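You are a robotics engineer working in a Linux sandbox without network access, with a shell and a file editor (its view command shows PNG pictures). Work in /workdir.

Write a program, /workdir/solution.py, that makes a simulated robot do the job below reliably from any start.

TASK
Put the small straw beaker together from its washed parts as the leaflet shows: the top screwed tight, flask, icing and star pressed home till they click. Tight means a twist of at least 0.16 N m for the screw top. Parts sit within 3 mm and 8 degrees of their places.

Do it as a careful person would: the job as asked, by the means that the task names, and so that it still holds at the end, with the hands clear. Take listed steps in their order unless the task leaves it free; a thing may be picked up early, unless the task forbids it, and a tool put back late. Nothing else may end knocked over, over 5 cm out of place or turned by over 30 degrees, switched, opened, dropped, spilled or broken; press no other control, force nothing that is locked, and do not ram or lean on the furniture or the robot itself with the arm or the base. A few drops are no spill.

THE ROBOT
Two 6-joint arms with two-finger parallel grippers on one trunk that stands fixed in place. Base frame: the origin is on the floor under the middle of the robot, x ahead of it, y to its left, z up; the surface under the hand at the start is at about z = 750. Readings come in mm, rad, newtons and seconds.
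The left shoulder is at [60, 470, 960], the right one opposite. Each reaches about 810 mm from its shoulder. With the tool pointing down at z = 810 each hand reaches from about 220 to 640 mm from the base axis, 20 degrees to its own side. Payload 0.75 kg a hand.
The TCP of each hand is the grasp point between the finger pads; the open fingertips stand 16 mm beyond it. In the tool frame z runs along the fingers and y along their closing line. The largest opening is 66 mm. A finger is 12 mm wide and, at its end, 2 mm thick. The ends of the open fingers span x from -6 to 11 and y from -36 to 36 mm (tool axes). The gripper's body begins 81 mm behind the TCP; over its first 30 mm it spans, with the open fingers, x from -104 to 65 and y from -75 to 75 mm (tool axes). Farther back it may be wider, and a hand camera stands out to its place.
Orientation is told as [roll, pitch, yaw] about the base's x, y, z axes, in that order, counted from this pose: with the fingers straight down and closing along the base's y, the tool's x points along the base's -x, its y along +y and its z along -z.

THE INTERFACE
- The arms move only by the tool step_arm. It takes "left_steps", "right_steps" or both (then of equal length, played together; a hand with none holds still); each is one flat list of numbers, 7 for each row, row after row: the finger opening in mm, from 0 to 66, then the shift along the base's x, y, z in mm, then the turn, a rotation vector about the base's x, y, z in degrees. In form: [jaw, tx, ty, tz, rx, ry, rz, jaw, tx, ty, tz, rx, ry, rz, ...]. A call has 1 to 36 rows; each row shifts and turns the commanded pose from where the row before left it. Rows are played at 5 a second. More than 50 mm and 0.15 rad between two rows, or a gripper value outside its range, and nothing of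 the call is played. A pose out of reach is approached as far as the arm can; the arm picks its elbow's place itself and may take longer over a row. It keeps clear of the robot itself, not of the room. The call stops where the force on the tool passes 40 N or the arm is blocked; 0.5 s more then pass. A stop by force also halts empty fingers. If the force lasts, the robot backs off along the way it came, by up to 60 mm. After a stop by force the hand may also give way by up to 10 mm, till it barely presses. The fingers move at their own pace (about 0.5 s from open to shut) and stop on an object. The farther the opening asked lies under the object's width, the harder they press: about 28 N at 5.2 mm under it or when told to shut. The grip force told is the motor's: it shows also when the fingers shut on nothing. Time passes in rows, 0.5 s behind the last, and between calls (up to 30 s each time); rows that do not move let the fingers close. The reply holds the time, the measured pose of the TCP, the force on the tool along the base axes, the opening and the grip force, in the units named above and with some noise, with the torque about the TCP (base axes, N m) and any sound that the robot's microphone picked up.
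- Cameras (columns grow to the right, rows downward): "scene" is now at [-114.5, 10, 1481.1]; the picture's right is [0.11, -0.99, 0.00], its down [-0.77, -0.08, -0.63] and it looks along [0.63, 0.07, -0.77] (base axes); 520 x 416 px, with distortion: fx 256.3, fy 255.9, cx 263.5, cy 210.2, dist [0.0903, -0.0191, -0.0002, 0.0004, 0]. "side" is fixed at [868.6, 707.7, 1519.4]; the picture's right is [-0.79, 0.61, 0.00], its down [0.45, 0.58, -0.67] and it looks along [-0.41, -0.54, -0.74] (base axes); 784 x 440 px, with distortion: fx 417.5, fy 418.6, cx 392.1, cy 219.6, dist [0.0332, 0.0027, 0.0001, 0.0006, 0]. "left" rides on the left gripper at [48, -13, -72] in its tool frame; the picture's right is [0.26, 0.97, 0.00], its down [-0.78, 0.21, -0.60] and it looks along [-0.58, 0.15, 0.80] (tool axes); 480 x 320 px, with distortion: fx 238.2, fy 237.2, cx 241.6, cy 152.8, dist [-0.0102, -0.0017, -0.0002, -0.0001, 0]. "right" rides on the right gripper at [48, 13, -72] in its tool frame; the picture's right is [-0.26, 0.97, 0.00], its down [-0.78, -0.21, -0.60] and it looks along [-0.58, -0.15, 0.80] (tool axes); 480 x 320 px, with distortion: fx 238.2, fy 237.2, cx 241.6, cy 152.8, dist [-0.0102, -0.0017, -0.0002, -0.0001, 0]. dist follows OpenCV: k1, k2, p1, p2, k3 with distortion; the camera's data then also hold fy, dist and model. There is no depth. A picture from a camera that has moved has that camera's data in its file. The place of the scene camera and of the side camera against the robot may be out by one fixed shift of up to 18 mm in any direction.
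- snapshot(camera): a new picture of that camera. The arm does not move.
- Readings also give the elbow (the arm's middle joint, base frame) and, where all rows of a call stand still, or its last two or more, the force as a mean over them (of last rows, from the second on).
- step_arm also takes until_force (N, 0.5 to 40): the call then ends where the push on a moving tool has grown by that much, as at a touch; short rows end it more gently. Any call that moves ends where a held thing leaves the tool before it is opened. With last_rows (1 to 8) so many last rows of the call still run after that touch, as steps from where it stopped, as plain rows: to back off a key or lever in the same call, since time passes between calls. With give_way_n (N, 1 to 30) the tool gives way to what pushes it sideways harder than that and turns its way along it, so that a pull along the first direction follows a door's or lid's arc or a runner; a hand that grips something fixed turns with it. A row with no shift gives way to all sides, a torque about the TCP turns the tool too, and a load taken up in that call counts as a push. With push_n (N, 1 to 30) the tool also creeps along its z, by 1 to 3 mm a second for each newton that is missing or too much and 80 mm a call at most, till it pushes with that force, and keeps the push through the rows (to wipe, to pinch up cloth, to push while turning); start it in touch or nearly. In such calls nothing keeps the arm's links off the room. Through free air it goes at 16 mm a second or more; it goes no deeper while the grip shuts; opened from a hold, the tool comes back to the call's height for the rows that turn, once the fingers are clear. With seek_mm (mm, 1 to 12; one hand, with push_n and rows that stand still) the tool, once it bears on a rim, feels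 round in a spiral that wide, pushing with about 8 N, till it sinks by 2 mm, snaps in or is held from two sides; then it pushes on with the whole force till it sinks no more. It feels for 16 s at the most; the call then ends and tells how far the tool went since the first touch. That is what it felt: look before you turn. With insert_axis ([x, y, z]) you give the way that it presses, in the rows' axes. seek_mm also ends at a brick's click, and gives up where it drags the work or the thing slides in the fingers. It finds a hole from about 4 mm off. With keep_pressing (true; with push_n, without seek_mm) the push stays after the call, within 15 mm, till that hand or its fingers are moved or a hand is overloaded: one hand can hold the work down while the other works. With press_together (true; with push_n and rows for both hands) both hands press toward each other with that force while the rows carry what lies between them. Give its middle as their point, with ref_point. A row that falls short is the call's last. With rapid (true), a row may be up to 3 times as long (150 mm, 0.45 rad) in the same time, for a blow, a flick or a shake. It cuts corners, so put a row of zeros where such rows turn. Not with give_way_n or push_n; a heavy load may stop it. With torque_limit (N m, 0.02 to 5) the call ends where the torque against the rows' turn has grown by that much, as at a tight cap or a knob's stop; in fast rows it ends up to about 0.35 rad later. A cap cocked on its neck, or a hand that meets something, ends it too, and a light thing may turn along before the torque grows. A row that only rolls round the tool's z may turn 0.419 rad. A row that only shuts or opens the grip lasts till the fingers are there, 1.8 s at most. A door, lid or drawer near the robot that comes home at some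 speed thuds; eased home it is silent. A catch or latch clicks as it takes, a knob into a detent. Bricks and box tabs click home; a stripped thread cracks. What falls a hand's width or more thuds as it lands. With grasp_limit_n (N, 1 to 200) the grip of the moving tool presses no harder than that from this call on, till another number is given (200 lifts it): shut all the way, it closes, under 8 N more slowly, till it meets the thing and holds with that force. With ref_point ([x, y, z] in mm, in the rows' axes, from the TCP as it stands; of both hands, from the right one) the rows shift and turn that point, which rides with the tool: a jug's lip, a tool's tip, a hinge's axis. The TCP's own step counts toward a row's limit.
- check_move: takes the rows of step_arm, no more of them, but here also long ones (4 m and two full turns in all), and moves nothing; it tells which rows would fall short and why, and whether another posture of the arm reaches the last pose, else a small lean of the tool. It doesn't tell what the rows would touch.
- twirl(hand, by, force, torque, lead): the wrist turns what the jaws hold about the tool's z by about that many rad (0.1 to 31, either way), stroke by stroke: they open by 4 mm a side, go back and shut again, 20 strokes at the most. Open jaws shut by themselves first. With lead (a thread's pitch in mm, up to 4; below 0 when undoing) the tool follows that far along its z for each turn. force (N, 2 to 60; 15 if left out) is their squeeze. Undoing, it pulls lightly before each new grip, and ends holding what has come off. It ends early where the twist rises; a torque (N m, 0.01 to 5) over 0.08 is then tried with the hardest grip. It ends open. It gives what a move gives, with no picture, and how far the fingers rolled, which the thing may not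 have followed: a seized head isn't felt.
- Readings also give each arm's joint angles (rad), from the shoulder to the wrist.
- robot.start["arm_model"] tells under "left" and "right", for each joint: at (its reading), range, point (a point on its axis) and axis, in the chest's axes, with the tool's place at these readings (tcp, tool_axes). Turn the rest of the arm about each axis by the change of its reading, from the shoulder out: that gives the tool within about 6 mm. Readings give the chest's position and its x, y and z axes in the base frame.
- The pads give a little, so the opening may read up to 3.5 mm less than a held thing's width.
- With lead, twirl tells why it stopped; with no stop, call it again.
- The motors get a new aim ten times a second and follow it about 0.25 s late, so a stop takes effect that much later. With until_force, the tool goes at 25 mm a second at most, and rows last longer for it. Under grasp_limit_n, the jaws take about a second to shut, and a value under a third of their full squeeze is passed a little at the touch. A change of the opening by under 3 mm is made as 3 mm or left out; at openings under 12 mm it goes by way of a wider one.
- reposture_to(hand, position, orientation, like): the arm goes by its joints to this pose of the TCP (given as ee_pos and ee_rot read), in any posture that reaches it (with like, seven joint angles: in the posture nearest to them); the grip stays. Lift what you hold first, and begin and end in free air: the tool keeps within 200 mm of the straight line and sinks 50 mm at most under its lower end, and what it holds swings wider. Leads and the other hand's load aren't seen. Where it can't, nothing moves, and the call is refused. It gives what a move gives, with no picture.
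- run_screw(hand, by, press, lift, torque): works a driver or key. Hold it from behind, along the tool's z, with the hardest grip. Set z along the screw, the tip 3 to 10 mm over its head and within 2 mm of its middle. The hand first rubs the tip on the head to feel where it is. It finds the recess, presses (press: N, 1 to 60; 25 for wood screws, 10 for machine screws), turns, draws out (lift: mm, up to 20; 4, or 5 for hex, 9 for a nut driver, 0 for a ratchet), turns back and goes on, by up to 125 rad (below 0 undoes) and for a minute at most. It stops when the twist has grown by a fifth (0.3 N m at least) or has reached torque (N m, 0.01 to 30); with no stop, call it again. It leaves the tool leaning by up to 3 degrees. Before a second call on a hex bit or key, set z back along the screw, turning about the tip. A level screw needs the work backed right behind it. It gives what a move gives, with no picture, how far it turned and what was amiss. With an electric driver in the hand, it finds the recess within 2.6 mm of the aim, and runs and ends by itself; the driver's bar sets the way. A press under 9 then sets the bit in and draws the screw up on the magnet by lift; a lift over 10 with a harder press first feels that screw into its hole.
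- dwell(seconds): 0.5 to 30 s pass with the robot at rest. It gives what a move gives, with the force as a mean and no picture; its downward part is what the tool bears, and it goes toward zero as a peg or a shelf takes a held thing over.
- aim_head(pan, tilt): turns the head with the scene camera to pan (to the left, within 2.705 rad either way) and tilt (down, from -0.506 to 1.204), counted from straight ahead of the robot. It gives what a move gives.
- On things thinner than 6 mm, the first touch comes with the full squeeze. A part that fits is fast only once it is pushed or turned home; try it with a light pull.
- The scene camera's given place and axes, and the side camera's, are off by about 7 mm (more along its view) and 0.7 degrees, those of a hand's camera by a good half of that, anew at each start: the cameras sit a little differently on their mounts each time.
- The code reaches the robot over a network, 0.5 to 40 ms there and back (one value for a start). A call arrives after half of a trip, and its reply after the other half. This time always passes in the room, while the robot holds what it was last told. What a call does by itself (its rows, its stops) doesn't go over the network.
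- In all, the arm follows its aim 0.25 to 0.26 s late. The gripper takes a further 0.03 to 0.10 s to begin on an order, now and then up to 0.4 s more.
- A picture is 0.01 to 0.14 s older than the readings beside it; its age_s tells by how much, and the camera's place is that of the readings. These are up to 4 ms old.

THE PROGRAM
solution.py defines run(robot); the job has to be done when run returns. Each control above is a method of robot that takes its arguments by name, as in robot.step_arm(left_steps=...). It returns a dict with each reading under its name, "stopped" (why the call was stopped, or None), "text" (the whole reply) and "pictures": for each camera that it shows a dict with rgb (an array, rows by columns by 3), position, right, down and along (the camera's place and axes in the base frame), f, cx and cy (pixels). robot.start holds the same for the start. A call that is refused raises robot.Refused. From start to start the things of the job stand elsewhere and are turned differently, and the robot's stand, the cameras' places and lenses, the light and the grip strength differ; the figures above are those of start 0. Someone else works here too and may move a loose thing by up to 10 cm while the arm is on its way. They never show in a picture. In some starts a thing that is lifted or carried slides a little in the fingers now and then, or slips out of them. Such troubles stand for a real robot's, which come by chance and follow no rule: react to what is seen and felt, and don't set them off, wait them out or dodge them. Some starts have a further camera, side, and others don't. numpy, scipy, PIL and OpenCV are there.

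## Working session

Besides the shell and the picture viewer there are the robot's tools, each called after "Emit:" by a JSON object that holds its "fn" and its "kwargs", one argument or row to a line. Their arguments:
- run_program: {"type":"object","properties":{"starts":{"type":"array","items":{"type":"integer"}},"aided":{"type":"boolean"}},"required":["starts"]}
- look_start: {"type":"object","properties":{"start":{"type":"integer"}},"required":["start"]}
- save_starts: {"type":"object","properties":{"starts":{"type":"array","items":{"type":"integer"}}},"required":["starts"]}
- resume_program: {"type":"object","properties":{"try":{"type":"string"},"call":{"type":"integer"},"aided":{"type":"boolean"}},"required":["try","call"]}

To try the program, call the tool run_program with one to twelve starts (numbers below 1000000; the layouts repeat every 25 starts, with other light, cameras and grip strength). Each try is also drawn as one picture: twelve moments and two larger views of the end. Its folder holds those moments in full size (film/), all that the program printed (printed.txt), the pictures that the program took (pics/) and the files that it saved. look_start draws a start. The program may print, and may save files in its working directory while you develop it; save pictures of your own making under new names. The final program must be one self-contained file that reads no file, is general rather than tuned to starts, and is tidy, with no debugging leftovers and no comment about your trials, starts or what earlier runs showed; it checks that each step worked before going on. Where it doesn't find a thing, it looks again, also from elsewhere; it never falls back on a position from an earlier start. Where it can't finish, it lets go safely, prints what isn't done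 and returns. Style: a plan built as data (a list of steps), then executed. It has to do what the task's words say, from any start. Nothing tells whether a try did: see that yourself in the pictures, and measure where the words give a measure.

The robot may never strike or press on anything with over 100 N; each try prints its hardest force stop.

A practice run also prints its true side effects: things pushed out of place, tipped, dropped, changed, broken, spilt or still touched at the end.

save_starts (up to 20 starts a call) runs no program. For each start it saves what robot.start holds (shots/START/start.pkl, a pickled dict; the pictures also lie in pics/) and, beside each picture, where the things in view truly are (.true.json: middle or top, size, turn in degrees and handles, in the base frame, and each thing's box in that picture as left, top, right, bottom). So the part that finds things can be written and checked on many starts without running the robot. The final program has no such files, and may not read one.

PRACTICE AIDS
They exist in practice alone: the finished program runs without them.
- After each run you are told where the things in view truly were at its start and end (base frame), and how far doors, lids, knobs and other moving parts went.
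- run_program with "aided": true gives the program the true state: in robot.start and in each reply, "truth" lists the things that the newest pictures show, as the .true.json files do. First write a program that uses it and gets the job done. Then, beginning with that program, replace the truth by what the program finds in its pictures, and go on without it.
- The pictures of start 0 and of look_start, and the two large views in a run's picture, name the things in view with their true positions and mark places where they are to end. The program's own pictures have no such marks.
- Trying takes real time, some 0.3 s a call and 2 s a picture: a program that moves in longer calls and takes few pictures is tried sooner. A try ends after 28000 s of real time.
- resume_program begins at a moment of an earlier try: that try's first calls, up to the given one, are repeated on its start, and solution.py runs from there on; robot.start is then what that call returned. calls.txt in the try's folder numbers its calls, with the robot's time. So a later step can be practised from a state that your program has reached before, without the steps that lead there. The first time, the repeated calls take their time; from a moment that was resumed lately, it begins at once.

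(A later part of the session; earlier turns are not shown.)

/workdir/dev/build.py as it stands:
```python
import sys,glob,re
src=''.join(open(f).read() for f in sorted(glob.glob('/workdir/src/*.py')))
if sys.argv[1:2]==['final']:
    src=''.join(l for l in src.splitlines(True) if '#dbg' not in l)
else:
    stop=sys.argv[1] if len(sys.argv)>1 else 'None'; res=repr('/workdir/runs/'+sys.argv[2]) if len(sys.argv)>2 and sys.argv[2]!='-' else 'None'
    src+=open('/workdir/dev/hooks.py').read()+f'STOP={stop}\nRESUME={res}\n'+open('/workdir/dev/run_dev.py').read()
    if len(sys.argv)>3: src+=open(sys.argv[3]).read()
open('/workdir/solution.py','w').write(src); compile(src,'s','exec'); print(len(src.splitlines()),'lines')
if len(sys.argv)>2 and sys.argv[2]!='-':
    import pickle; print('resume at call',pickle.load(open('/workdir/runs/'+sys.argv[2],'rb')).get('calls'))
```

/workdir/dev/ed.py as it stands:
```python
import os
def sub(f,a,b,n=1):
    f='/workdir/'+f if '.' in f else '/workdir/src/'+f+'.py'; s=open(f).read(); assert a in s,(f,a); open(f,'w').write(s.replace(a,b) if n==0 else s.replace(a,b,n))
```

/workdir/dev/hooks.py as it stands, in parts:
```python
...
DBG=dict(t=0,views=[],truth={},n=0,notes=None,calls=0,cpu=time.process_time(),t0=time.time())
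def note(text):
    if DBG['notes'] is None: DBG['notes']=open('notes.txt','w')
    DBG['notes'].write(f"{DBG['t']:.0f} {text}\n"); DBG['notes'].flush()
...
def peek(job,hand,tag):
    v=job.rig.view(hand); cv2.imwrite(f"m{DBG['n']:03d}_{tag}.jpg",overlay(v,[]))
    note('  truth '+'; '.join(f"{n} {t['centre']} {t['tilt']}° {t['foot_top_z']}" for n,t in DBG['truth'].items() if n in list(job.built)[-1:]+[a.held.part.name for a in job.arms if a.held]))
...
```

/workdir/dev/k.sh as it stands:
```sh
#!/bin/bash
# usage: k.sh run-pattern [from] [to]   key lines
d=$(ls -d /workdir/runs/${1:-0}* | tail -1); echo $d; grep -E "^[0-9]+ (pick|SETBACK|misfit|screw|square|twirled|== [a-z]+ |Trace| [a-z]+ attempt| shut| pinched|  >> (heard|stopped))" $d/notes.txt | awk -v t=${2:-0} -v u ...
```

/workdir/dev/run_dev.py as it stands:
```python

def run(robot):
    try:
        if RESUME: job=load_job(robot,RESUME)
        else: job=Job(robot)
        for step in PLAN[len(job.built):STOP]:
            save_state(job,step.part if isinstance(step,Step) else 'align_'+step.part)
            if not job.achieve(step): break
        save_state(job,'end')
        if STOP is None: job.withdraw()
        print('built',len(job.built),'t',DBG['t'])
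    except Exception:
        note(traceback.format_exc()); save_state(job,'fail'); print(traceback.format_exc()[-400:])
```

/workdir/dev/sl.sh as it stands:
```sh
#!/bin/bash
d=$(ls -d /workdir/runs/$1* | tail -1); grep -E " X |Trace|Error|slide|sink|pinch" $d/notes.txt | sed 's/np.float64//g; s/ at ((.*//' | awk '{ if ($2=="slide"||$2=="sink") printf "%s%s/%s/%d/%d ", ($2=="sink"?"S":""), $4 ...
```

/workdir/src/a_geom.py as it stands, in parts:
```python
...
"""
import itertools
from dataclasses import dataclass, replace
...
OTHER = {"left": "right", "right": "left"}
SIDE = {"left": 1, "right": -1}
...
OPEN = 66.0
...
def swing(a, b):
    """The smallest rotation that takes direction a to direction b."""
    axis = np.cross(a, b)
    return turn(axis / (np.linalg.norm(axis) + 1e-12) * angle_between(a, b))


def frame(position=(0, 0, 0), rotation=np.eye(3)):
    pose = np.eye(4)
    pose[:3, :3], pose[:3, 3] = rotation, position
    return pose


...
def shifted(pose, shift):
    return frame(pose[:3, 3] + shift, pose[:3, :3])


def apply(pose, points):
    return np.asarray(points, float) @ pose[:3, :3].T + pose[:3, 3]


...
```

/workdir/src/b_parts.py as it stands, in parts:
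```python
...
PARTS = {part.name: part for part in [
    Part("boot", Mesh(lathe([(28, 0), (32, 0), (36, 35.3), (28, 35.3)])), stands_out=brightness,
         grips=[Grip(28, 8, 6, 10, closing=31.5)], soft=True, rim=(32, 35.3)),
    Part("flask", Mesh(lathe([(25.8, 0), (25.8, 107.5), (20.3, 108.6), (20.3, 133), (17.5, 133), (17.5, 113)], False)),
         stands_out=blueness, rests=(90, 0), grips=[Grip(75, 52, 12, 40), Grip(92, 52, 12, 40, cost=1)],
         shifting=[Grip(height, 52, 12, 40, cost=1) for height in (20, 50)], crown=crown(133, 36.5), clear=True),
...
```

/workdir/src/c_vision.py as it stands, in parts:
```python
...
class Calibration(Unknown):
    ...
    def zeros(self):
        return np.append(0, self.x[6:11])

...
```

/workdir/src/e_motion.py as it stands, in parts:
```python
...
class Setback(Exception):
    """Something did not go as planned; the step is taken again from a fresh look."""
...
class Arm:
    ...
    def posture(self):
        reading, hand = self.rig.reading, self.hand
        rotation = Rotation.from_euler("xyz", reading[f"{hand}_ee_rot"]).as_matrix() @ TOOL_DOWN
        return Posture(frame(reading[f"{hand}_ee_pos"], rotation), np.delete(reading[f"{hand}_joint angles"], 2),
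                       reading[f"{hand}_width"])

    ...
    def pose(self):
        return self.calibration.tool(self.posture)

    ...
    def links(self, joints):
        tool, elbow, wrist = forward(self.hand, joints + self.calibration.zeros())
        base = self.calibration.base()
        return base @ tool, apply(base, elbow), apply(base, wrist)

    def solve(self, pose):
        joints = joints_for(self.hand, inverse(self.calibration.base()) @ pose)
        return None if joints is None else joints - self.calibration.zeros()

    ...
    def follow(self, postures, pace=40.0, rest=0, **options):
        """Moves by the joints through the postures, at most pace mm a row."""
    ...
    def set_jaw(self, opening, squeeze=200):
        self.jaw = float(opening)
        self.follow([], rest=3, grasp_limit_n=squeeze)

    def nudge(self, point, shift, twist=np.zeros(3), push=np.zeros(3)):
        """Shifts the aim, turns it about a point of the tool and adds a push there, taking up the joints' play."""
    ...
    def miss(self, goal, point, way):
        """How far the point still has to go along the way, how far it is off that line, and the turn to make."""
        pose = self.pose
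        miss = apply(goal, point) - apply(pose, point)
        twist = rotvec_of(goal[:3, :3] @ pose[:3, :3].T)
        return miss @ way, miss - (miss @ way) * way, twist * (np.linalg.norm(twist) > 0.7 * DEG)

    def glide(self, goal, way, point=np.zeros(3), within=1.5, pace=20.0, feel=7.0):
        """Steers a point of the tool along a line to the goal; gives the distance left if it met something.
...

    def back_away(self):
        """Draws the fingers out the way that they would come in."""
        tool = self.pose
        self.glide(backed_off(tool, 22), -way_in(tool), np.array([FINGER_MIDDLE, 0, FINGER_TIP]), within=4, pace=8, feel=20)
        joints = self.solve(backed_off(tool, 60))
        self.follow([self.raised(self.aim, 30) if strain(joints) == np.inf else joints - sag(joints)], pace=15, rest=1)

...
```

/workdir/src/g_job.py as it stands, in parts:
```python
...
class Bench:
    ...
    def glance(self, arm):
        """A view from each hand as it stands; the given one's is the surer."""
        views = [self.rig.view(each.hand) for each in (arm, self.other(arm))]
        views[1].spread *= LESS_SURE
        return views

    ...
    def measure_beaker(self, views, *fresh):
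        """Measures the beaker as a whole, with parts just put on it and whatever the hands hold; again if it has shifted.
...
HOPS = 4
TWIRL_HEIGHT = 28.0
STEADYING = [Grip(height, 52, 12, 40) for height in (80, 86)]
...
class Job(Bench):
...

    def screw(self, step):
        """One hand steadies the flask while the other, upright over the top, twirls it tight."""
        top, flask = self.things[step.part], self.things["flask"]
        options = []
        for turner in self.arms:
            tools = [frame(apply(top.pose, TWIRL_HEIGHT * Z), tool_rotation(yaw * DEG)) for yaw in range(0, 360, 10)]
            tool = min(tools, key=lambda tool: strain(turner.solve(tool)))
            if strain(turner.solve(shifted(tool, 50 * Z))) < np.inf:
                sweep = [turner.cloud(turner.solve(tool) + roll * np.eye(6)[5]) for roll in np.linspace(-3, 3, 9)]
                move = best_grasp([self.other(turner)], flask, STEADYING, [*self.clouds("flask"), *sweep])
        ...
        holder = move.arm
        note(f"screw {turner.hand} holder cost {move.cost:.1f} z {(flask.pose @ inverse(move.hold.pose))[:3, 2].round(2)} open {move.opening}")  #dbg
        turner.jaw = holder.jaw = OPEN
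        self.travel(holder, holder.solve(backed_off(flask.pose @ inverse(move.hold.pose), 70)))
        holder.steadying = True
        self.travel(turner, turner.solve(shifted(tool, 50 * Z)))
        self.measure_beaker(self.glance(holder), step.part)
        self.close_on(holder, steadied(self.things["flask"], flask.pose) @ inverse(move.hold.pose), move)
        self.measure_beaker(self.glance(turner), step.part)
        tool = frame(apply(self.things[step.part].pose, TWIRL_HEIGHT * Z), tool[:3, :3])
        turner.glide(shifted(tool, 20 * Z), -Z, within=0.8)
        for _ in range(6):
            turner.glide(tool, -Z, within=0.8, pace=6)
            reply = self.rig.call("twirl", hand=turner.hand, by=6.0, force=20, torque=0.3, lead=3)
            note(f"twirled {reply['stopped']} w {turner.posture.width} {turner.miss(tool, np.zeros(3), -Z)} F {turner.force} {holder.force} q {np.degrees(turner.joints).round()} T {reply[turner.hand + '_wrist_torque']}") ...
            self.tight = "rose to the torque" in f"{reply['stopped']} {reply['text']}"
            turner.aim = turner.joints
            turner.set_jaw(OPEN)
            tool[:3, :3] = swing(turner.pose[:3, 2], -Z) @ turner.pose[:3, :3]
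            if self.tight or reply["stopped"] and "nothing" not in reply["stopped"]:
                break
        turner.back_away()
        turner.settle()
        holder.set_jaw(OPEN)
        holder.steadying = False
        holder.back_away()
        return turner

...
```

```bash
cd /workdir; cat > dev/e1.py <<'E'
from ed import sub
import re
s=open('/workdir/src/g_job.py').read()
a=s.index("        self.measure_beaker(self.glance(turner), step.part)\n        tool = frame(apply(self.things[step.part].pose, TWIRL_HEIGHT")
b=s.index("        holder.set_jaw(OPEN)\n        holder.steadying = False")
s=s[:a]+'''        strokes = (self.stroke(turner, step) for _ in range(STROKES))
        self.tight = any(first and second for first, second in itertools.pairwise(strokes))
        turner.back_away()
'''+s[b:]
s=s.replace('''    def screw(self, step):
        """One hand steadies the flask while the other, upright over the top, twirls it tight."""''','''    def stroke(self, arm, step):
        """Takes a new grip on the top and turns it as far as the wrist goes or till it is tight; tells whether it is."""
        with contextlib.suppress(Shortfall):
            arm.follow([np.r_[arm.aim[:5], ROLL_RANGE * SIDE[arm.hand]]], rest=1)
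        friction = np.mean([arm.roll(0.04) for _ in range(5)][1:])
        self.measure_beaker(self.glance(arm), step.part)
        tool = frame(apply(self.things[step.part].pose, SCREWING_HEIGHT * Z), swing(arm.pose[:3, 2], -Z) @ arm.pose[:3, :3])
        arm.glide(shifted(tool, 20 * Z), -Z, within=0.8)
        if arm.glide(tool, -Z, within=0.7, pace=6) > 6:
            raise Setback("the fingers met something on their way")
        arm.set_jaw(0)
        if abs(arm.posture.width - PARTS[step.part].grips[0].width) > 4:
            raise Setback("the fingers missed")
        arm.nudge(np.zeros(3), np.zeros(3), push=-2 * Z)
        twists, tight = [0.0], False
        with contextlib.suppress(Shortfall):
            while not tight and arm.aim[5] * SIDE[arm.hand] > -ROLL_RANGE:
                twists.append(arm.roll(0.135 if twists[-1] < 0.09 else 0.035, PITCH) - friction)
                tight = min(twists[-2:]) > TIGHT or min(twists[-14:]) > 0.75 * TIGHT
        note(f"twirled {tight} friction {friction:.2f} w {arm.posture.width} miss {arm.miss(tool, np.zeros(3), -Z)[0]:.1f} {arm.miss(tool, np.zeros(3), -Z)[1].round(1)} F {arm.force} twists {' '.join(f'{100 * t:.0f}' for t in twists)}"); peek(self, OTHER[arm.hand], 'screw'); note(f"  top {DBG['truth'].get('top')} collar {DBG['truth'].get('collar', {}).get('yaw')} flask {DBG['truth'].get('flask', {}).get('yaw')}")  #dbg
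        arm.set_jaw(OPEN)
        arm.glide(shifted(arm.pose, 30 * Z), Z, within=3, pace=8, feel=20)
        return tight

    def screw(self, step):
        """One hand steadies the flask while the other, upright over the top, turns it till it is tight in two grips running."""''')
s=s.replace('TWIRL_HEIGHT = 28.0','SCREWING_HEIGHT, PITCH, TIGHT = 30.0, 3.0, 0.28\nSTROKES, ROLL_RANGE = 7, 2.65').replace('TWIRL_HEIGHT','SCREWING_HEIGHT')
open('/workdir/src/g_job.py','w').write(s)
sub('a_geom','import itertools','import contextlib\nimport itertools')
sub('e_motion','''    def back_away(self):''','''    def roll(self, angle, pitch=0.0):
        """Rolls the hand clockwise, following a thread of that pitch down; gives the twist against it, in N m."""
        joints = self.solve(shifted(self.links(self.aim)[0], -pitch * angle / (2 * np.pi) * Z))
        self.follow([joints - SIDE[self.hand] * angle * np.eye(6)[5]])
        return self.rig.reading[f"{self.hand}_wrist_torque"][2]

    def back_away(self):''')
E
cd dev; python e1.py; cd ..; python --version; grep -n "def screw" -A32 src/g_job.py | tail -16; python dev/build.py 7 054_start229/state_top.pkl
```

```text
Python 3.13.15
832-        turner.jaw = holder.jaw = OPEN
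833-        self.travel(holder, holder.solve(backed_off(flask.pose @ inverse(move.hold.pose), 70)))
834-        holder.steadying = True
835-        self.travel(turner, turner.solve(shifted(tool, 50 * Z)))
836-        self.measure_beaker(self.glance(holder), step.part)
837-        self.close_on(holder, steadied(self.things["flask"], flask.pose) @ inverse(move.hold.pose), move)
838-        strokes = (self.stroke(turner, step) for _ in range(STROKES))
839-        self.tight = any(first and second for first, second in itertools.pairwise(strokes))
840-        turner.back_away()
841-        holder.set_jaw(OPEN)
842-        holder.steadying = False
843-        holder.back_away()
844-        return turner
845-
846-    def look_over(self, step):
847-        """Measures the finished beaker from two sides, wherever the step's part may have swung to."""
2496 lines
resume at call 415
```

Emit:
{"fn": "resume_program", "kwargs": {
  "try": "054_start229",
  "call": 415,
  "aided": true
}}

```text
start 229: the program ran to its end; ended at 807 s after 331 calls; force stops 0; side effects: none; picture: runs/058_start229/film.png
truly, at the start (base frame, mm): striped boot middle [416.0, 204.0, 767.0], turned -57.0 degrees; grip band middle [271.0, 310.0, 766.0], turned -5.0 degrees; handle collar middle [620.0, -186.0, 782.0], turned 87.0 degrees; fruit sieve middle [399.0, 396.0, 801.0], turned 165.0 degrees; seal ring middle [392.0, -51.0, 774.0], turned -91.0 degrees; straw middle [474.0, -242.0, 828.0], turned -91.0 degrees; carrying loop middle [390.0, -145.0, 774.0], turned -91.0 degrees; small flask middle [320.0, 563.0, 776.0], turned 79.0 degrees; screw top middle [308.0, 133.0, 770.0], turned 26.0 degrees; icing dome middle [454.0, 482.0, 759.0], turned 176.0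 degrees; small star cap middle [432.0, 65.0, 757.0], turned -24.0 degrees; drying board middle [430.0, -147.0, 791.0], turned -91.0 degrees
truly, at the end (base frame, mm): striped boot middle [291.0, 18.0, 767.0], turned -78.0 degrees; grip band middle [292.0, 18.0, 801.0], turned 34.0 degrees; handle collar middle [292.0, 19.0, 837.0], turned 177.0 degrees; fruit sieve middle [291.0, 19.0, 845.0], turned 113.0 degrees; seal ring middle [291.0, 19.0, 894.0], turned -98.0 degrees; straw middle [473.0, -241.0, 828.0], turned -90.0 degrees; carrying loop middle [389.0, -145.0, 774.0], turned -90.0 degrees; small flask middle [291.0, 18.0, 822.0], turned 48.0 degrees; screw top middle [291.0, 18.0, 892.0], turned -66.0 degrees; icing dome middle [454.0, 482.0, 759.0], turned 176.0 degrees; small star cap middle [432.0, 65.0, 757.0], turned -24.0 degrees; drying board middle [429.0, -146.0, 791.0], turned -90.0 degrees; leaflet middle [686.0, 237.0, 883.0], turned -88.0 degrees
built 7 t 807.0
```

```bash
cd /workdir; d=$(ls -d runs/* | tail -1); echo $d; cat $d/printed.txt; awk '/screw /{f=1} f' $d/notes.txt | grep -v "glide\|parts\| m[0-9]* .*\(boot\|seal\) at\|truth" | sed 's/np.float64//g; s/array//g; s/  */ /g' | cut -c1-330 | head -60
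```

```text
runs/058_start229
built 7 t 807.0
555 screw right holder cost 5.7 z [-0.16 -0.93 -0.34] open 66.0
580 m009 0.72 top at [299.4 23.7 881.2] tilt 0.7 d [-0. 0.2 -0.5] [-0.6 0.3 -0. ] sq 0.00 true-est [-7.6 -0.6 -1.7] tilt 0
593 shut 50.1 force 33.6 at ((-0.9186177397255364), ([-0.36745442, 0.28097917, -0.36734445]))
601 m011 0.81 top at [299. 22.5 882.3] tilt 0.7 d [0.2 1.7 1.1] [-0.3 -0.3 0. ] sq 0.00 true-est [-7.2 -1.4 -2.8] tilt 0
646 twirled False friction 0.03 w 53.0 miss -4.6 [-1.5 1.4 0. ] F [-1. -2. 2.7] twists 0 -2 3 3 0 2 6 2 3 2 5 5 6 6 6 6 2 2 6 2 6 0 3 -2 5 2 0 2 3 2 2 5 0 8 6 6 6 2 5
646 top {'name': 'screw top', 'centre': [293.0, 22.0, 897.0], 'size': [55.0, 55.0, 40.0], 'yaw': 81.0, 'tilt': 1, 'foot_top_z': [877.0, 917.0]} collar -179.0 flask 52.0
664 m014 0.91 top at [299.3 21.6 880. ] tilt 0.6 d [ 0.2 -0. -2.1] [-0.5 0.1 -0.2] sq 0.00 true-est [-6.4 -0.7 -2.5] tilt 0
703 twirled False friction 0.03 w 53.0 miss -1.9 [-0.8 1. 0. ] F [ 1.1 -0.1 6.2] twists 0 4 1 5 5 2 -1 4 3 7 5 6 4 3 6 0 3 1 4 5 2 2 1 7 2 5 1 4 7 3 3 3 8 2 7 7 6 1 2
703 top {'name': 'screw top', 'centre': [293.0, 21.0, 894.0], 'size': [55.0, 55.0, 40.0], 'yaw': 147.0, 'tilt': 0, 'foot_top_z': [874.0, 914.0]} collar -180.0 flask 52.0
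721 m017 0.81 top at [299.4 21.7 878.3] tilt 0.6 d [-0.2 -0.3 -2.6] [ 0.5 -0.7 -0.4] sq 0.00 true-est [-7.2 -0.6 -3.8] tilt 0
756 twirled True friction 0.03 w 53.0 miss -3.6 [-0. 1.6 0. ] F [-2.1 -4.9 3.5] twists 0 4 3 2 4 6 2 4 6 2 4 1 3 3 3 3 3 5 5 4 5 3 1 3 6 4 15 20 31 44
756 top {'name': 'screw top', 'centre': [291.0, 20.0, 893.0], 'size': [55.0, 55.0, 40.0], 'yaw': -59.0, 'tilt': 1, 'foot_top_z': [872.0, 913.0]} collar 180.0 flask 51.0
771 m020 0.85 top at [297.6 21.4 876. ] tilt 0.6 d [ 0. -0.4 -1.9] [ 0.2 0. -0.4] sq -0.00 true-est [-6.4 -1.4 -2.5] tilt 1
791 twirled True friction 0.04 w 53.0 miss -1.6 [-0. 2.2 0. ] F [-0.9 -4.3 3.3] twists 0 66 66
791 top {'name': 'screw top', 'centre': [290.0, 20.0, 893.0], 'size': [55.0, 55.0, 40.0], 'yaw': -66.0, 'tilt': 1, 'foot_top_z': [872.0, 913.0]} collar 176.0 flask 48.0
807 m023 0.86 top at [297. 19.1 874.4] tilt 1.2 d [-0.4 -0.8 -0.8] [-0.3 1.5 0.2] sq -0.00 true-est [-6.5 -1.2 -1.9] tilt 0
807 misfit top [-1. 0.8 1.3 0. ] support 0.86
807 == end call 746 cpu 34 real 1436
```

```bash
cd /workdir; cat > dev/e1.py <<'E'
from ed import sub
sub('g_job','''        twists, tight = [0.0], False
''','''        twists, tight = [0.7 * TIGHT], False
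''')
sub('g_job','''                twists.append(arm.roll(0.135 if twists[-1] < 0.09 else 0.035, PITCH) - friction)
                tight = min(twists[-2:]) > TIGHT or min(twists[-14:]) > 0.75 * TIGHT
''','''                twists.append(arm.roll(min((TIGHT + 0.06 - twists[-1]) / 4, 0.085), PITCH) - friction)
                tight = twists[-1] > TIGHT or min(twists[-14:]) > 0.75 * TIGHT
''')
E
cd dev; python e1.py; cd ..; dev/k.sh 054_start222 | cut -c1-700 | head -5;  dev/k.sh 054_start239 | cut -c1-900
```

```text
/workdir/runs/054_start222

0 == boot call 0 real 2
40 == surveyed call 26 real 204 | 40 pick boot left cost 7.4 lean 10 open 32 | shut 6.8 | misfit boot [-0.2 0. 0.2 0. ] support 0.19 | misfit boot [-0. 0. 0.1 0. ] closer look 0.27
128 SETBACK boot: the boot is not seen on the beaker | 136 pick boot right cost 7.0 lean 0 open 32 | shut 7.0 | misfit boot [0.8 0. 0.6 0. ] support 0.75
/workdir/runs/054_start239

0 == boot call 0 real 3
40 == surveyed call 26 real 216 | 40 pick boot left cost 2.0 lean 0 open 32 | shut 6.5 | misfit boot [2. 0. 0.7 0. ] support 0.79
106 == flask call 63 real 263 | 106 pick flask left cost 3.1 lean -30 open 66.0 | shut 50.7
177 SETBACK flask: the flask could not be made out in the fingers | 184 pick flask left cost 0.9 lean 0 open 66.0 | 197 pick flask left cost 0.9 lean 0 open 66.0 | shut 50.3 | flask attempt 0: 26.3 of 30.3 left; [-0.8 1.3 0. ] | hop attempt 0: 6.0 | hop attempt 1: 6.3 | hop attempt 2: 6.0 | hop attempt 3: 5.9 | >> heard: snap | misfit flask [2. 0.9 0.6 0. ] support 0.63 | misfit flask [0.4 0.4 0.6 0. ] closer look 0.74
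321 == band call 243 real 519 | 321 pick band left cost 0.8 lean 0 open 27 | shut 2.7 | band attempt 0: 3.5 of 7.7 left; [-0.5 0.5 0. ] | misfit band [2.4 1.1 0.4 0. ] support 0.71 | misfit band [-0.1 1. 0.4 0. ] closer look 0.87
393 == collar call 302 real 594 | 393 pick collar right cost 1.3 lean 10 open 66.0 | shut 54.7 | collar attempt 0: 20.0 of 23.5 left; [ 0. -0.1 0. ] | hop attempt 0: 18.0 | hop attempt 1: 19.4 | hop attempt 2: 19.0 | hop attempt 3: 19.1 | misfit collar [17.6 2.1 1.8 0. ] support 0.06
514 SETBACK collar: the beaker has been moved | misfit collar [1.8 0.4 0.8 0. ] closer look 0.94
524 == sieve call 434 real 782 | 524 pick sieve left cost 0.9 lean 10 open 65 | shut 39.8 | sieve attempt 0: 78.0 of 82.2 left; [0.5 0.1 0. ] | hop attempt 0: 44.2 | hop attempt 1: 0.0 | misfit sieve [4.5 1.4 0.7 0. ] support 0.36 | misfit sieve [-0.2 1.4 0.6 0. ] closer look 0.72
624 == seal call 529 real 954 | 624 pick seal right cost 2.0 lean 30 open 17.5 | pinch attempt -0.6 out 0.9 w 8.2 | pinched 2.4 | seal attempt 0: 0.3 of 0.7 left; [ 0.3 -0.3 0. ] | misfit seal [-0.3 0.5 0.6 0. ] support 0.87
704 == top call 613 real 1045 | 704 pick top left cost 1.1 lean 0 open 66.0 | shut 53.4 | top attempt 0: 10.6 of 17.2 left; [-0.4 -0.1 0. ] | hop attempt 0: 0.0 | misfit top [6.5 0.7 1. 0. ] support 0.83 | 780 screw left holder cost 5.6 z [-0.33 0.88 -0.34] open 66.0 | shut 50.0 | twirled None | twirled None | >> stopped: the twist at the wrist rose to the torque asked for | twirled the twist at the wrist rose to the torque asked for | misfit top [0.3 0.6 1.3 0. ] support 0.86
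914 == straw call 739 real 1600 | 914 pick straw right cost 1.0 lean 20 open 31 | shut 5.8 | straw attempt 0: 102.3 of 106.5 left; [-0.5 0.1 0. ] | hop attempt 0: 2.1 | misfit straw [0.2 0.4 0.1 0. ] support 0.81
1008 == loop call 836 real 1771 | 1008 pick loop right cost 1.0 lean 10 open 54 | shut 29.2 | loop attempt 0: 8.0 of 11.6 left; [0.1 1.2 0. ] | hop attempt 0: 0.0 | misfit loop [0.6 0.5 1. 0.8] support 0.90
1071 == icing call 892 real 1870 | 1071 pick icing left cost 2.6 lean 0 open 66.0 | shut 49.6 | icing attempt 0: 21.2 of 25.0 left; [-0.3 0.3 0. ] | hop attempt 0: 6.7 | hop attempt 1: 7.2 | hop attempt 2: 2.3 | >> heard: snap | misfit icing [0.3 1. 0.6 0. ] support 0.89
1155 == star call 971 real 2004 | 1155 pick star right cost 6.8 lean -80 open 64 | shut 38.4 | star attempt 0: 14.6 of 20.0 left; [ 0.6 -0.1 0. ] | hop attempt 0: 1.6 | >> heard: snap | misfit star [-0.6 0.7 0.4 1. ] support 0.81 | misfit line loop [-0.6] collar -170.3/10.0 loop -168.4/-168.0 star -167.7/-168.0 | misfit line collar [-1.8 -2.8] collar 9.7/10.0 loop -168.4/-168.0 star -167.5/-168.0
1251 == end call 1045 real 2128
```

```bash
cd /workdir; python dev/build.py None
```

```text
2496 lines
```

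Emit:
{"fn": "run_program", "kwargs": {
  "starts": [231,232,233,234,235,236,237,238,240,241,242,244],
  "aided": true
}}

```text
start 231: the program ran to its end; ended at 1377 s after 1248 calls; force stops 0; side effects: none; picture: runs/059_start231/film.png
truly, at the start (base frame, mm): striped boot middle [339.0, 48.0, 767.0], turned -44.0 degrees; grip band middle [530.0, 342.0, 766.0], turned 63.0 degrees; handle collar middle [433.0, -223.0, 782.0], turned -92.0 degrees; fruit sieve middle [682.0, 515.0, 801.0], turned 5.0 degrees; seal ring middle [510.0, -45.0, 774.0], turned -90.0 degrees; straw middle [595.0, -235.0, 828.0], turned -90.0 degrees; carrying loop middle [510.0, -139.0, 774.0], turned -90.0 degrees; small flask middle [554.0, 69.0, 776.0], turned 163.0 degrees; screw top middle [459.0, 239.0, 770.0], turned -102.0 degrees; icing dome middle [438.0, 446.0, 759.0], turned -104.0 degrees; small star cap middle [686.0, -168.0, 757.0], turned 22.0 degrees; drying board middle [550.0, -140.0, 791.0], turned -90.0 degrees
truly, at the end (base frame, mm): striped boot middle [290.0, -11.0, 767.0], turned -41.0 degrees; grip band middle [291.0, -12.0, 801.0], turned 33.0 degrees; handle collar middle [290.0, -12.0, 837.0], turned 180.0 degrees; fruit sieve middle [290.0, -11.0, 845.0], turned -62.0 degrees; seal ring middle [290.0, -12.0, 894.0], turned -96.0 degrees; straw middle [290.0, -12.0, 876.0], turned -44.0 degrees; carrying loop middle [266.0, -11.0, 903.0], turned 180.0 degrees; small flask middle [290.0, -11.0, 822.0], turned 59.0 degrees; screw top middle [290.0, -11.0, 893.0], turned -123.0 degrees; icing dome middle [290.0, -11.0, 915.0], turned -82.0 degrees; small star cap middle [290.0, -11.0, 953.0], turned -178.0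 degrees
built 11 t 1377.1

start 232: the program ran to its end; ended at 1315 s after 1150 calls; force stops 0; side effects: none; picture: runs/059_start232/film.png
truly, at the start (base frame, mm): striped boot middle [628.0, 429.0, 767.0], turned 60.0 degrees; grip band middle [509.0, 353.0, 766.0], turned 103.0 degrees; handle collar middle [613.0, -332.0, 782.0], turned -164.0 degrees; fruit sieve middle [563.0, 592.0, 801.0], turned 83.0 degrees; seal ring middle [477.0, -12.0, 774.0], turned -96.0 degrees; straw middle [542.0, -210.0, 828.0], turned -96.0 degrees; carrying loop middle [467.0, -106.0, 774.0], turned -96.0 degrees; small flask middle [576.0, 200.0, 776.0], turned -98.0 degrees; screw top middle [479.0, 167.0, 770.0], turned -29.0 degrees; icing dome middle [282.0, 216.0, 759.0], turned -171.0 degrees; small star cap middle [513.0, -109.0, 765.0], turned 79.0 degrees; drying board middle [507.0, -111.0, 791.0], turned -96.0 degrees
truly, at the end (base frame, mm): striped boot middle [299.0, -5.0, 767.0], turned -25.0 degrees; grip band middle [300.0, -4.0, 801.0], turned 76.0 degrees; handle collar middle [300.0, -5.0, 837.0], turned 177.0 degrees; fruit sieve middle [300.0, -5.0, 845.0], turned 8.0 degrees; seal ring middle [300.0, -5.0, 894.0], turned -87.0 degrees; straw middle [299.0, -5.0, 875.0], turned -70.0 degrees; carrying loop middle [275.0, -3.0, 903.0], turned 177.0 degrees; small flask middle [299.0, -5.0, 822.0], turned 50.0 degrees; screw top middle [299.0, -5.0, 892.0], turned -111.0 degrees; icing dome middle [299.0, -5.0, 914.0], turned 80.0 degrees; small star cap middle [299.0, -5.0, 953.0], turned 175.0 degrees
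built 11 t 1314.7

start 233: the program ran to its end; ended at 1370 s after 1183 calls; force stops 0; side effects: none; picture: runs/059_start233/film.png
truly, at the start (base frame, mm): striped boot middle [512.0, 182.0, 767.0], turned 13.0 degrees; grip band middle [400.0, 305.0, 766.0], turned -180.0 degrees; handle collar middle [456.0, -213.0, 782.0], turned 0.0 degrees; fruit sieve middle [504.0, 298.0, 801.0], turned 12.0 degrees; seal ring middle [461.0, 61.0, 774.0], turned -89.0 degrees; straw middle [549.0, -127.0, 828.0], turned -89.0 degrees; carrying loop middle [463.0, -33.0, 774.0], turned -89.0 degrees; small flask middle [346.0, 584.0, 776.0], turned -43.0 degrees; screw top middle [508.0, 464.0, 770.0], turned -27.0 degrees; icing dome middle [555.0, 630.0, 759.0], turned 73.0 degrees; small star cap middle [348.0, 9.0, 757.0], turned 13.0 degrees; drying board middle [503.0, -33.0, 791.0], turned -89.0 degrees; leaflet middle [728.0, 261.0, 883.0], turned -88.0 degrees
truly, at the end (base frame, mm): striped boot middle [295.0, -77.0, 767.0], turned -17.0 degrees; grip band middle [294.0, -77.0, 801.0], turned -134.0 degrees; handle collar middle [295.0, -76.0, 837.0], turned 10.0 degrees; fruit sieve middle [295.0, -77.0, 845.0], turned -77.0 degrees; seal ring middle [295.0, -77.0, 894.0], turned -79.0 degrees; straw middle [295.0, -76.0, 875.0], turned -71.0 degrees; carrying loop middle [271.0, -81.0, 903.0], turned -171.0 degrees; small flask middle [295.0, -77.0, 822.0], turned 70.0 degrees; screw top middle [295.0, -77.0, 892.0], turned 160.0 degrees; icing dome middle [295.0, -77.0, 914.0], turned -35.0 degrees; small star cap middle [295.0, -77.0, 953.0], turned -170.0 degrees
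icing: no hand can take the icing to its place
built 11 t 1369.9

start 234: the program ran to its end; ended at 1394 s after 1232 calls; force stops 0; side effects: none; picture: runs/059_start234/film.png
truly, at the start (base frame, mm): striped boot middle [538.0, 272.0, 767.0], turned -27.0 degrees; grip band middle [375.0, 195.0, 766.0], turned 146.0 degrees; handle collar middle [426.0, -120.0, 782.0], turned 103.0 degrees; fruit sieve middle [406.0, 327.0, 801.0], turned -154.0 degrees; seal ring middle [520.0, -99.0, 774.0], turned -82.0 degrees; straw middle [631.0, -276.0, 828.0], turned -82.0 degrees; carrying loop middle [533.0, -193.0, 774.0], turned -82.0 degrees; small flask middle [412.0, 59.0, 776.0], turned -92.0 degrees; screw top middle [490.0, 580.0, 770.0], turned 0.0 degrees; icing dome middle [572.0, 502.0, 759.0], turned -126.0 degrees; small star cap middle [584.0, -317.0, 765.0], turned 84.0 degrees; leaflet middle [759.0, 231.0, 883.0], turned -97.0 degrees
truly, at the end (base frame, mm): striped boot middle [295.0, 6.0, 767.0], turned -84.0 degrees; grip band middle [295.0, 6.0, 801.0], turned 177.0 degrees; handle collar middle [295.0, 6.0, 837.0], turned -24.0 degrees; fruit sieve middle [296.0, 6.0, 845.0], turned 165.0 degrees; seal ring middle [295.0, 6.0, 894.0], turned -96.0 degrees; straw middle [295.0, 6.0, 876.0], turned -44.0 degrees; carrying loop middle [273.0, 16.0, 903.0], turned 156.0 degrees; small flask middle [295.0, 6.0, 822.0], turned -83.0 degrees; screw top middle [295.0, 6.0, 893.0], turned -94.0 degrees; icing dome middle [295.0, 6.0, 915.0], turned -146.0 degrees; small star cap middle [295.0, 6.0, 953.0], turned 155.0 degrees
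built 11 t 1393.7

start 235: the program ran to its end; ended at 1487 s after 1284 calls; force stops 0; side effects: none; picture: runs/059_start235/film.png
truly, at the start (base frame, mm): striped boot middle [438.0, 216.0, 767.0], turned 163.0 degrees; grip band middle [387.0, 412.0, 766.0], turned 65.0 degrees; handle collar middle [690.0, -218.0, 782.0], turned 113.0 degrees; fruit sieve middle [562.0, 151.0, 801.0], turned -145.0 degrees; seal ring middle [510.0, -95.0, 774.0], turned -90.0 degrees; straw middle [595.0, -285.0, 828.0], turned -90.0 degrees; carrying loop middle [510.0, -189.0, 774.0], turned -90.0 degrees; small flask middle [540.0, 18.0, 776.0], turned 15.0 degrees; screw top middle [337.0, 119.0, 770.0], turned -162.0 degrees; icing dome middle [569.0, 407.0, 759.0], turned -169.0 degrees; small star cap middle [370.0, -76.0, 757.0], turned 97.0 degrees; drying board middle [550.0, -190.0, 791.0], turned -90.0 degrees; leaflet middle [760.0, 213.0, 883.0], turned -80.0 degrees
truly, at the end (base frame, mm): striped boot middle [297.0, 20.0, 767.0], turned 160.0 degrees; grip band middle [297.0, 19.0, 801.0], turned 48.0 degrees; handle collar middle [297.0, 20.0, 837.0], turned -4.0 degrees; fruit sieve middle [296.0, 20.0, 845.0], turned -166.0 degrees; seal ring middle [296.0, 20.0, 894.0], turned -107.0 degrees; straw middle [297.0, 20.0, 875.0], turned -42.0 degrees; carrying loop middle [273.0, 22.0, 902.0], turned 176.0 degrees; small flask middle [297.0, 20.0, 822.0], turned -65.0 degrees; screw top middle [297.0, 20.0, 892.0], turned 54.0 degrees; icing dome middle [297.0, 20.0, 914.0], turned 80.0 degrees; small star cap middle [297.0, 20.0, 953.0], turned 177.0 degrees
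built 11 t 1487.4

start 236: the program ran to its end; ended at 1416 s after 1306 calls; force stops 0; side effects: none; picture: runs/059_start236/film.png
truly, at the start (base frame, mm): striped boot middle [430.0, 114.0, 767.0], turned 22.0 degrees; grip band middle [283.0, 301.0, 766.0], turned -19.0 degrees; handle collar middle [336.0, -18.0, 782.0], turned 36.0 degrees; fruit sieve middle [693.0, 484.0, 801.0], turned -149.0 degrees; seal ring middle [441.0, -13.0, 774.0], turned -104.0 degrees; straw middle [478.0, -217.0, 828.0], turned -104.0 degrees; carrying loop middle [419.0, -104.0, 774.0], turned -104.0 degrees; small flask middle [592.0, 257.0, 776.0], turned 24.0 degrees; screw top middle [527.0, 442.0, 770.0], turned -139.0 degrees; icing dome middle [397.0, 327.0, 759.0], turned -132.0 degrees; small star cap middle [701.0, -221.0, 757.0], turned -30.0 degrees; drying board middle [457.0, -114.0, 791.0], turned -104.0 degrees
truly, at the end (base frame, mm): striped boot middle [300.0, 81.0, 767.0], turned -20.0 degrees; grip band middle [300.0, 81.0, 801.0], turned 19.0 degrees; handle collar middle [299.0, 81.0, 837.0], turned -1.0 degrees; fruit sieve middle [300.0, 81.0, 845.0], turned 147.0 degrees; seal ring middle [300.0, 81.0, 894.0], turned -89.0 degrees; straw middle [300.0, 81.0, 875.0], turned -120.0 degrees; carrying loop middle [275.0, 82.0, 902.0], turned 178.0 degrees; small flask middle [300.0, 81.0, 822.0], turned 58.0 degrees; screw top middle [300.0, 81.0, 892.0], turned 100.0 degrees; icing dome middle [300.0, 81.0, 914.0], turned 163.0 degrees; small star cap middle [300.0, 81.0, 953.0], turned 178.0 degrees
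loop: the loop is not home
built 11 t 1416.0

start 237: the program ran to its end; ended at 1765 s after 1481 calls; force stops 0; side effects: none; picture: runs/059_start237/film.png
truly, at the start (base frame, mm): striped boot middle [444.0, 330.0, 767.0], turned 147.0 degrees; grip band middle [372.0, 208.0, 766.0], turned -107.0 degrees; handle collar middle [578.0, -312.0, 782.0], turned 148.0 degrees; fruit sieve middle [406.0, 464.0, 801.0], turned 13.0 degrees; seal ring middle [349.0, -169.0, 774.0], turned -72.0 degrees; straw middle [489.0, -323.0, 828.0], turned -72.0 degrees; carrying loop middle [378.0, -259.0, 774.0], turned -72.0 degrees; small flask middle [521.0, 189.0, 776.0], turned -101.0 degrees; screw top middle [375.0, 23.0, 770.0], turned 158.0 degrees; icing dome middle [570.0, 390.0, 759.0], turned -164.0 degrees; small star cap middle [440.0, -365.0, 765.0], turned -76.0 degrees; drying board middle [417.0, -247.0, 791.0], turned -72.0 degrees; leaflet middle [702.0, 121.0, 883.0], turned -88.0 degrees
truly, at the end (base frame, mm): striped boot middle [302.0, -60.0, 767.0], turned 147.0 degrees; grip band middle [302.0, -60.0, 801.0], turned -66.0 degrees; handle collar middle [302.0, -59.0, 837.0], turned -180.0 degrees; fruit sieve middle [301.0, -60.0, 845.0], turned -2.0 degrees; seal ring middle [301.0, -60.0, 894.0], turned -86.0 degrees; straw middle [302.0, -60.0, 876.0], turned -41.0 degrees; carrying loop middle [328.0, -60.0, 904.0], turned -179.0 degrees; small flask middle [302.0, -60.0, 822.0], turned 51.0 degrees; screw top middle [302.0, -60.0, 893.0], turned 153.0 degrees; icing dome middle [570.0, 390.0, 759.0], turned -164.0 degrees; small star cap middle [440.0, -365.0, 765.0], turned -76.0 degrees; drying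 board middle [416.0, -247.0, 791.0], turned -71.0 degrees
seal: the seal is not home
loop: the loop is not home
loop: the loop is not home
loop: the loop is not home
loop: the loop is not home
loop: the loop is not home
loop: the loop is not home
loop: the loop is not home
built 8 t 1764.6

start 238: the program ran to its end; ended at 1574 s after 1401 calls; force stops 0; side effects: none; picture: runs/059_start238/film.png
truly, at the start (base frame, mm): striped boot middle [529.0, 228.0, 767.0], turned 64.0 degrees; grip band middle [494.0, 407.0, 766.0], turned 165.0 degrees; handle collar middle [377.0, 62.0, 782.0], turned 49.0 degrees; fruit sieve middle [424.0, 210.0, 801.0], turned 76.0 degrees; seal ring middle [443.0, -84.0, 774.0], turned -93.0 degrees; straw middle [519.0, -277.0, 828.0], turned -93.0 degrees; carrying loop middle [438.0, -177.0, 774.0], turned -93.0 degrees; small flask middle [530.0, 51.0, 776.0], turned 3.0 degrees; screw top middle [307.0, 247.0, 770.0], turned -99.0 degrees; icing dome middle [670.0, 489.0, 759.0], turned -174.0 degrees; small star cap middle [681.0, -208.0, 757.0], turned 92.0 degrees; drying board middle [478.0, -180.0, 791.0], turned -93.0 degrees
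truly, at the end (base frame, mm): striped boot middle [301.0, -64.0, 767.0], turned 41.0 degrees; grip band middle [300.0, -64.0, 801.0], turned 144.0 degrees; handle collar middle [301.0, -65.0, 837.0], turned 179.0 degrees; fruit sieve middle [300.0, -65.0, 845.0], turned 13.0 degrees; seal ring middle [301.0, -65.0, 894.0], turned 172.0 degrees; straw middle [300.0, -64.0, 875.0], turned -60.0 degrees; carrying loop middle [277.0, -64.0, 902.0], turned 178.0 degrees; small flask middle [301.0, -64.0, 822.0], turned 79.0 degrees; screw top middle [301.0, -64.0, 892.0], turned 79.0 degrees; icing dome middle [301.0, -64.0, 914.0], turned 158.0 degrees; small star cap middle [301.0, -64.0, 953.0], turned 177.0 degrees; drying board middle [476.0, -180.0, 791.0], turned -92.0 degrees
flask: the left arm was stopped: stopped in row 4 (left hand): the held thing left the tool; the commanded pose is now the measured one
built 11 t 1574.2

start 240: the program ran to its end; ended at 1342 s after 1171 calls; force stops 0; side effects: none; picture: runs/059_start240/film.png
truly, at the start (base frame, mm): striped boot middle [480.0, 352.0, 767.0], turned 108.0 degrees; grip band middle [441.0, 524.0, 766.0], turned -12.0 degrees; handle collar middle [388.0, -121.0, 782.0], turned -66.0 degrees; fruit sieve middle [360.0, 113.0, 801.0], turned 123.0 degrees; seal ring middle [520.0, -30.0, 774.0], turned -91.0 degrees; straw middle [601.0, -222.0, 828.0], turned -91.0 degrees; carrying loop middle [518.0, -124.0, 774.0], turned -91.0 degrees; small flask middle [537.0, 223.0, 776.0], turned 83.0 degrees; screw top middle [436.0, 235.0, 770.0], turned 171.0 degrees; icing dome middle [343.0, 389.0, 759.0], turned -136.0 degrees; small star cap middle [538.0, 81.0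, 757.0], turned -13.0 degrees; drying board middle [558.0, -126.0, 791.0], turned -91.0 degrees; leaflet middle [752.0, 273.0, 883.0], turned -75.0 degrees
truly, at the end (base frame, mm): striped boot middle [303.0, 7.0, 767.0], turned 93.0 degrees; grip band middle [303.0, 7.0, 801.0], turned -16.0 degrees; handle collar middle [303.0, 7.0, 837.0], turned 0.0 degrees; fruit sieve middle [302.0, 7.0, 845.0], turned 118.0 degrees; seal ring middle [302.0, 7.0, 894.0], turned -88.0 degrees; straw middle [303.0, 7.0, 876.0], turned -53.0 degrees; carrying loop middle [279.0, 7.0, 903.0], turned -180.0 degrees; small flask middle [303.0, 7.0, 822.0], turned 52.0 degrees; screw top middle [303.0, 7.0, 893.0], turned 152.0 degrees; icing dome middle [303.0, 7.0, 915.0], turned 116.0 degrees; small star cap middle [303.0, 7.0, 953.0], turned -3.0 degrees
built 11 t 1342.2

start 241: the program ran to its end; ended at 1409 s after 1061 calls; force stops 0; side effects: none; picture: runs/059_start241/film.png
truly, at the start (base frame, mm): striped boot middle [571.0, 98.0, 767.0], turned 156.0 degrees; grip band middle [396.0, 218.0, 766.0], turned 124.0 degrees; handle collar middle [365.0, 32.0, 782.0], turned 13.0 degrees; fruit sieve middle [508.0, 468.0, 801.0], turned -92.0 degrees; seal ring middle [424.0, -37.0, 774.0], turned -86.0 degrees; straw middle [521.0, -221.0, 828.0], turned -86.0 degrees; carrying loop middle [430.0, -131.0, 774.0], turned -86.0 degrees; small flask middle [538.0, 259.0, 776.0], turned -20.0 degrees; screw top middle [473.0, 371.0, 770.0], turned -11.0 degrees; icing dome middle [364.0, 382.0, 759.0], turned 135.0 degrees; small star cap middle [509.0, -331.0, 757.0], turned 45.0 degrees; drying board middle [470.0, -129.0, 791.0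], turned -86.0 degrees
truly, at the end (base frame, mm): striped boot middle [299.0, -67.0, 767.0], turned 122.0 degrees; grip band middle [299.0, -67.0, 801.0], turned 171.0 degrees; handle collar middle [299.0, -66.0, 837.0], turned -2.0 degrees; fruit sieve middle [299.0, -66.0, 845.0], turned -117.0 degrees; seal ring middle [299.0, -67.0, 894.0], turned -78.0 degrees; straw middle [299.0, -67.0, 876.0], turned -59.0 degrees; carrying loop middle [275.0, -65.0, 903.0], turned 178.0 degrees; small flask middle [299.0, -67.0, 822.0], turned -103.0 degrees; screw top middle [299.0, -67.0, 893.0], turned 14.0 degrees; icing dome middle [364.0, 382.0, 759.0], turned 135.0 degrees; small star cap middle [509.0, -331.0, 757.0], turned 45.0 degrees
icing: no hand can take the icing to its place
icing: no hand can take the icing to its place
icing: no hand can take the icing to its place
icing: no hand can take the icing to its place
icing: no hand can take the icing to its place
icing: no hand can take the icing to its place
icing: no hand can take the icing to its place
built 9 t 1408.9

start 242: the program ran to its end; ended at 1423 s after 1281 calls; force stops 0; side effects: none; picture: runs/059_start242/film.png
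truly, at the start (base frame, mm): striped boot middle [552.0, 202.0, 767.0], turned 77.0 degrees; grip band middle [439.0, 276.0, 766.0], turned -71.0 degrees; handle collar middle [333.0, -71.0, 782.0], turned -105.0 degrees; fruit sieve middle [538.0, 404.0, 801.0], turned -115.0 degrees; seal ring middle [450.0, -30.0, 774.0], turned -95.0 degrees; straw middle [517.0, -227.0, 828.0], turned -95.0 degrees; carrying loop middle [441.0, -123.0, 774.0], turned -95.0 degrees; small flask middle [373.0, 98.0, 776.0], turned 16.0 degrees; screw top middle [543.0, 99.0, 770.0], turned 70.0 degrees; icing dome middle [600.0, 539.0, 759.0], turned -25.0 degrees; small star cap middle [679.0, -253.0, 757.0], turned 171.0 degrees; drying board middle [481.0, -128.0, 791.0], turned -95.0 degrees
truly, at the end (base frame, mm): striped boot middle [297.0, -7.0, 767.0], turned 48.0 degrees; grip band middle [297.0, -8.0, 801.0], turned -38.0 degrees; handle collar middle [298.0, -8.0, 837.0], turned 180.0 degrees; fruit sieve middle [297.0, -8.0, 845.0], turned -171.0 degrees; seal ring middle [298.0, -8.0, 894.0], turned -130.0 degrees; straw middle [297.0, -8.0, 875.0], turned -60.0 degrees; carrying loop middle [273.0, -8.0, 903.0], turned 179.0 degrees; small flask middle [297.0, -7.0, 822.0], turned 46.0 degrees; screw top middle [297.0, -7.0, 893.0], turned 21.0 degrees; icing dome middle [297.0, -7.0, 915.0], turned -128.0 degrees; small star cap middle [297.0, -7.0, 953.0], turned 179.0 degrees
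flask: the beaker has been moved
built 11 t 1422.6

start 244: the program ran to its end; ended at 1491 s after 1306 calls; force stops 0; side effects: none; picture: runs/059_start244/film.png
truly, at the start (base frame, mm): striped boot middle [551.0, 355.0, 767.0], turned 6.0 degrees; grip band middle [375.0, 472.0, 766.0], turned -66.0 degrees; handle collar middle [424.0, -319.0, 782.0], turned -102.0 degrees; fruit sieve middle [529.0, 174.0, 801.0], turned 1.0 degrees; seal ring middle [522.0, -101.0, 774.0], turned -90.0 degrees; straw middle [607.0, -291.0, 828.0], turned -90.0 degrees; carrying loop middle [522.0, -195.0, 774.0], turned -90.0 degrees; small flask middle [363.0, 264.0, 776.0], turned 177.0 degrees; screw top middle [668.0, 405.0, 770.0], turned -94.0 degrees; icing dome middle [534.0, 501.0, 759.0], turned 103.0 degrees; small star cap middle [447.0, -30.0, 757.0], turned -91.0 degrees; drying board middle [562.0, -196.0, 791.0], turned -90.0 degrees
truly, at the end (base frame, mm): striped boot middle [304.0, 8.0, 767.0], turned -45.0 degrees; grip band middle [304.0, 8.0, 801.0], turned -62.0 degrees; handle collar middle [305.0, 7.0, 837.0], turned -180.0 degrees; fruit sieve middle [304.0, 9.0, 845.0], turned -36.0 degrees; seal ring middle [304.0, 9.0, 894.0], turned -108.0 degrees; straw middle [304.0, 8.0, 875.0], turned -50.0 degrees; carrying loop middle [280.0, 9.0, 903.0], turned 180.0 degrees; small flask middle [304.0, 8.0, 822.0], turned -112.0 degrees; screw top middle [304.0, 8.0, 893.0], turned -174.0 degrees; icing dome middle [304.0, 8.0, 915.0], turned -59.0 degrees; small star cap middle [304.0, 8.0, 953.0], turned -180.0 degrees
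built 11 t 1490.9
```

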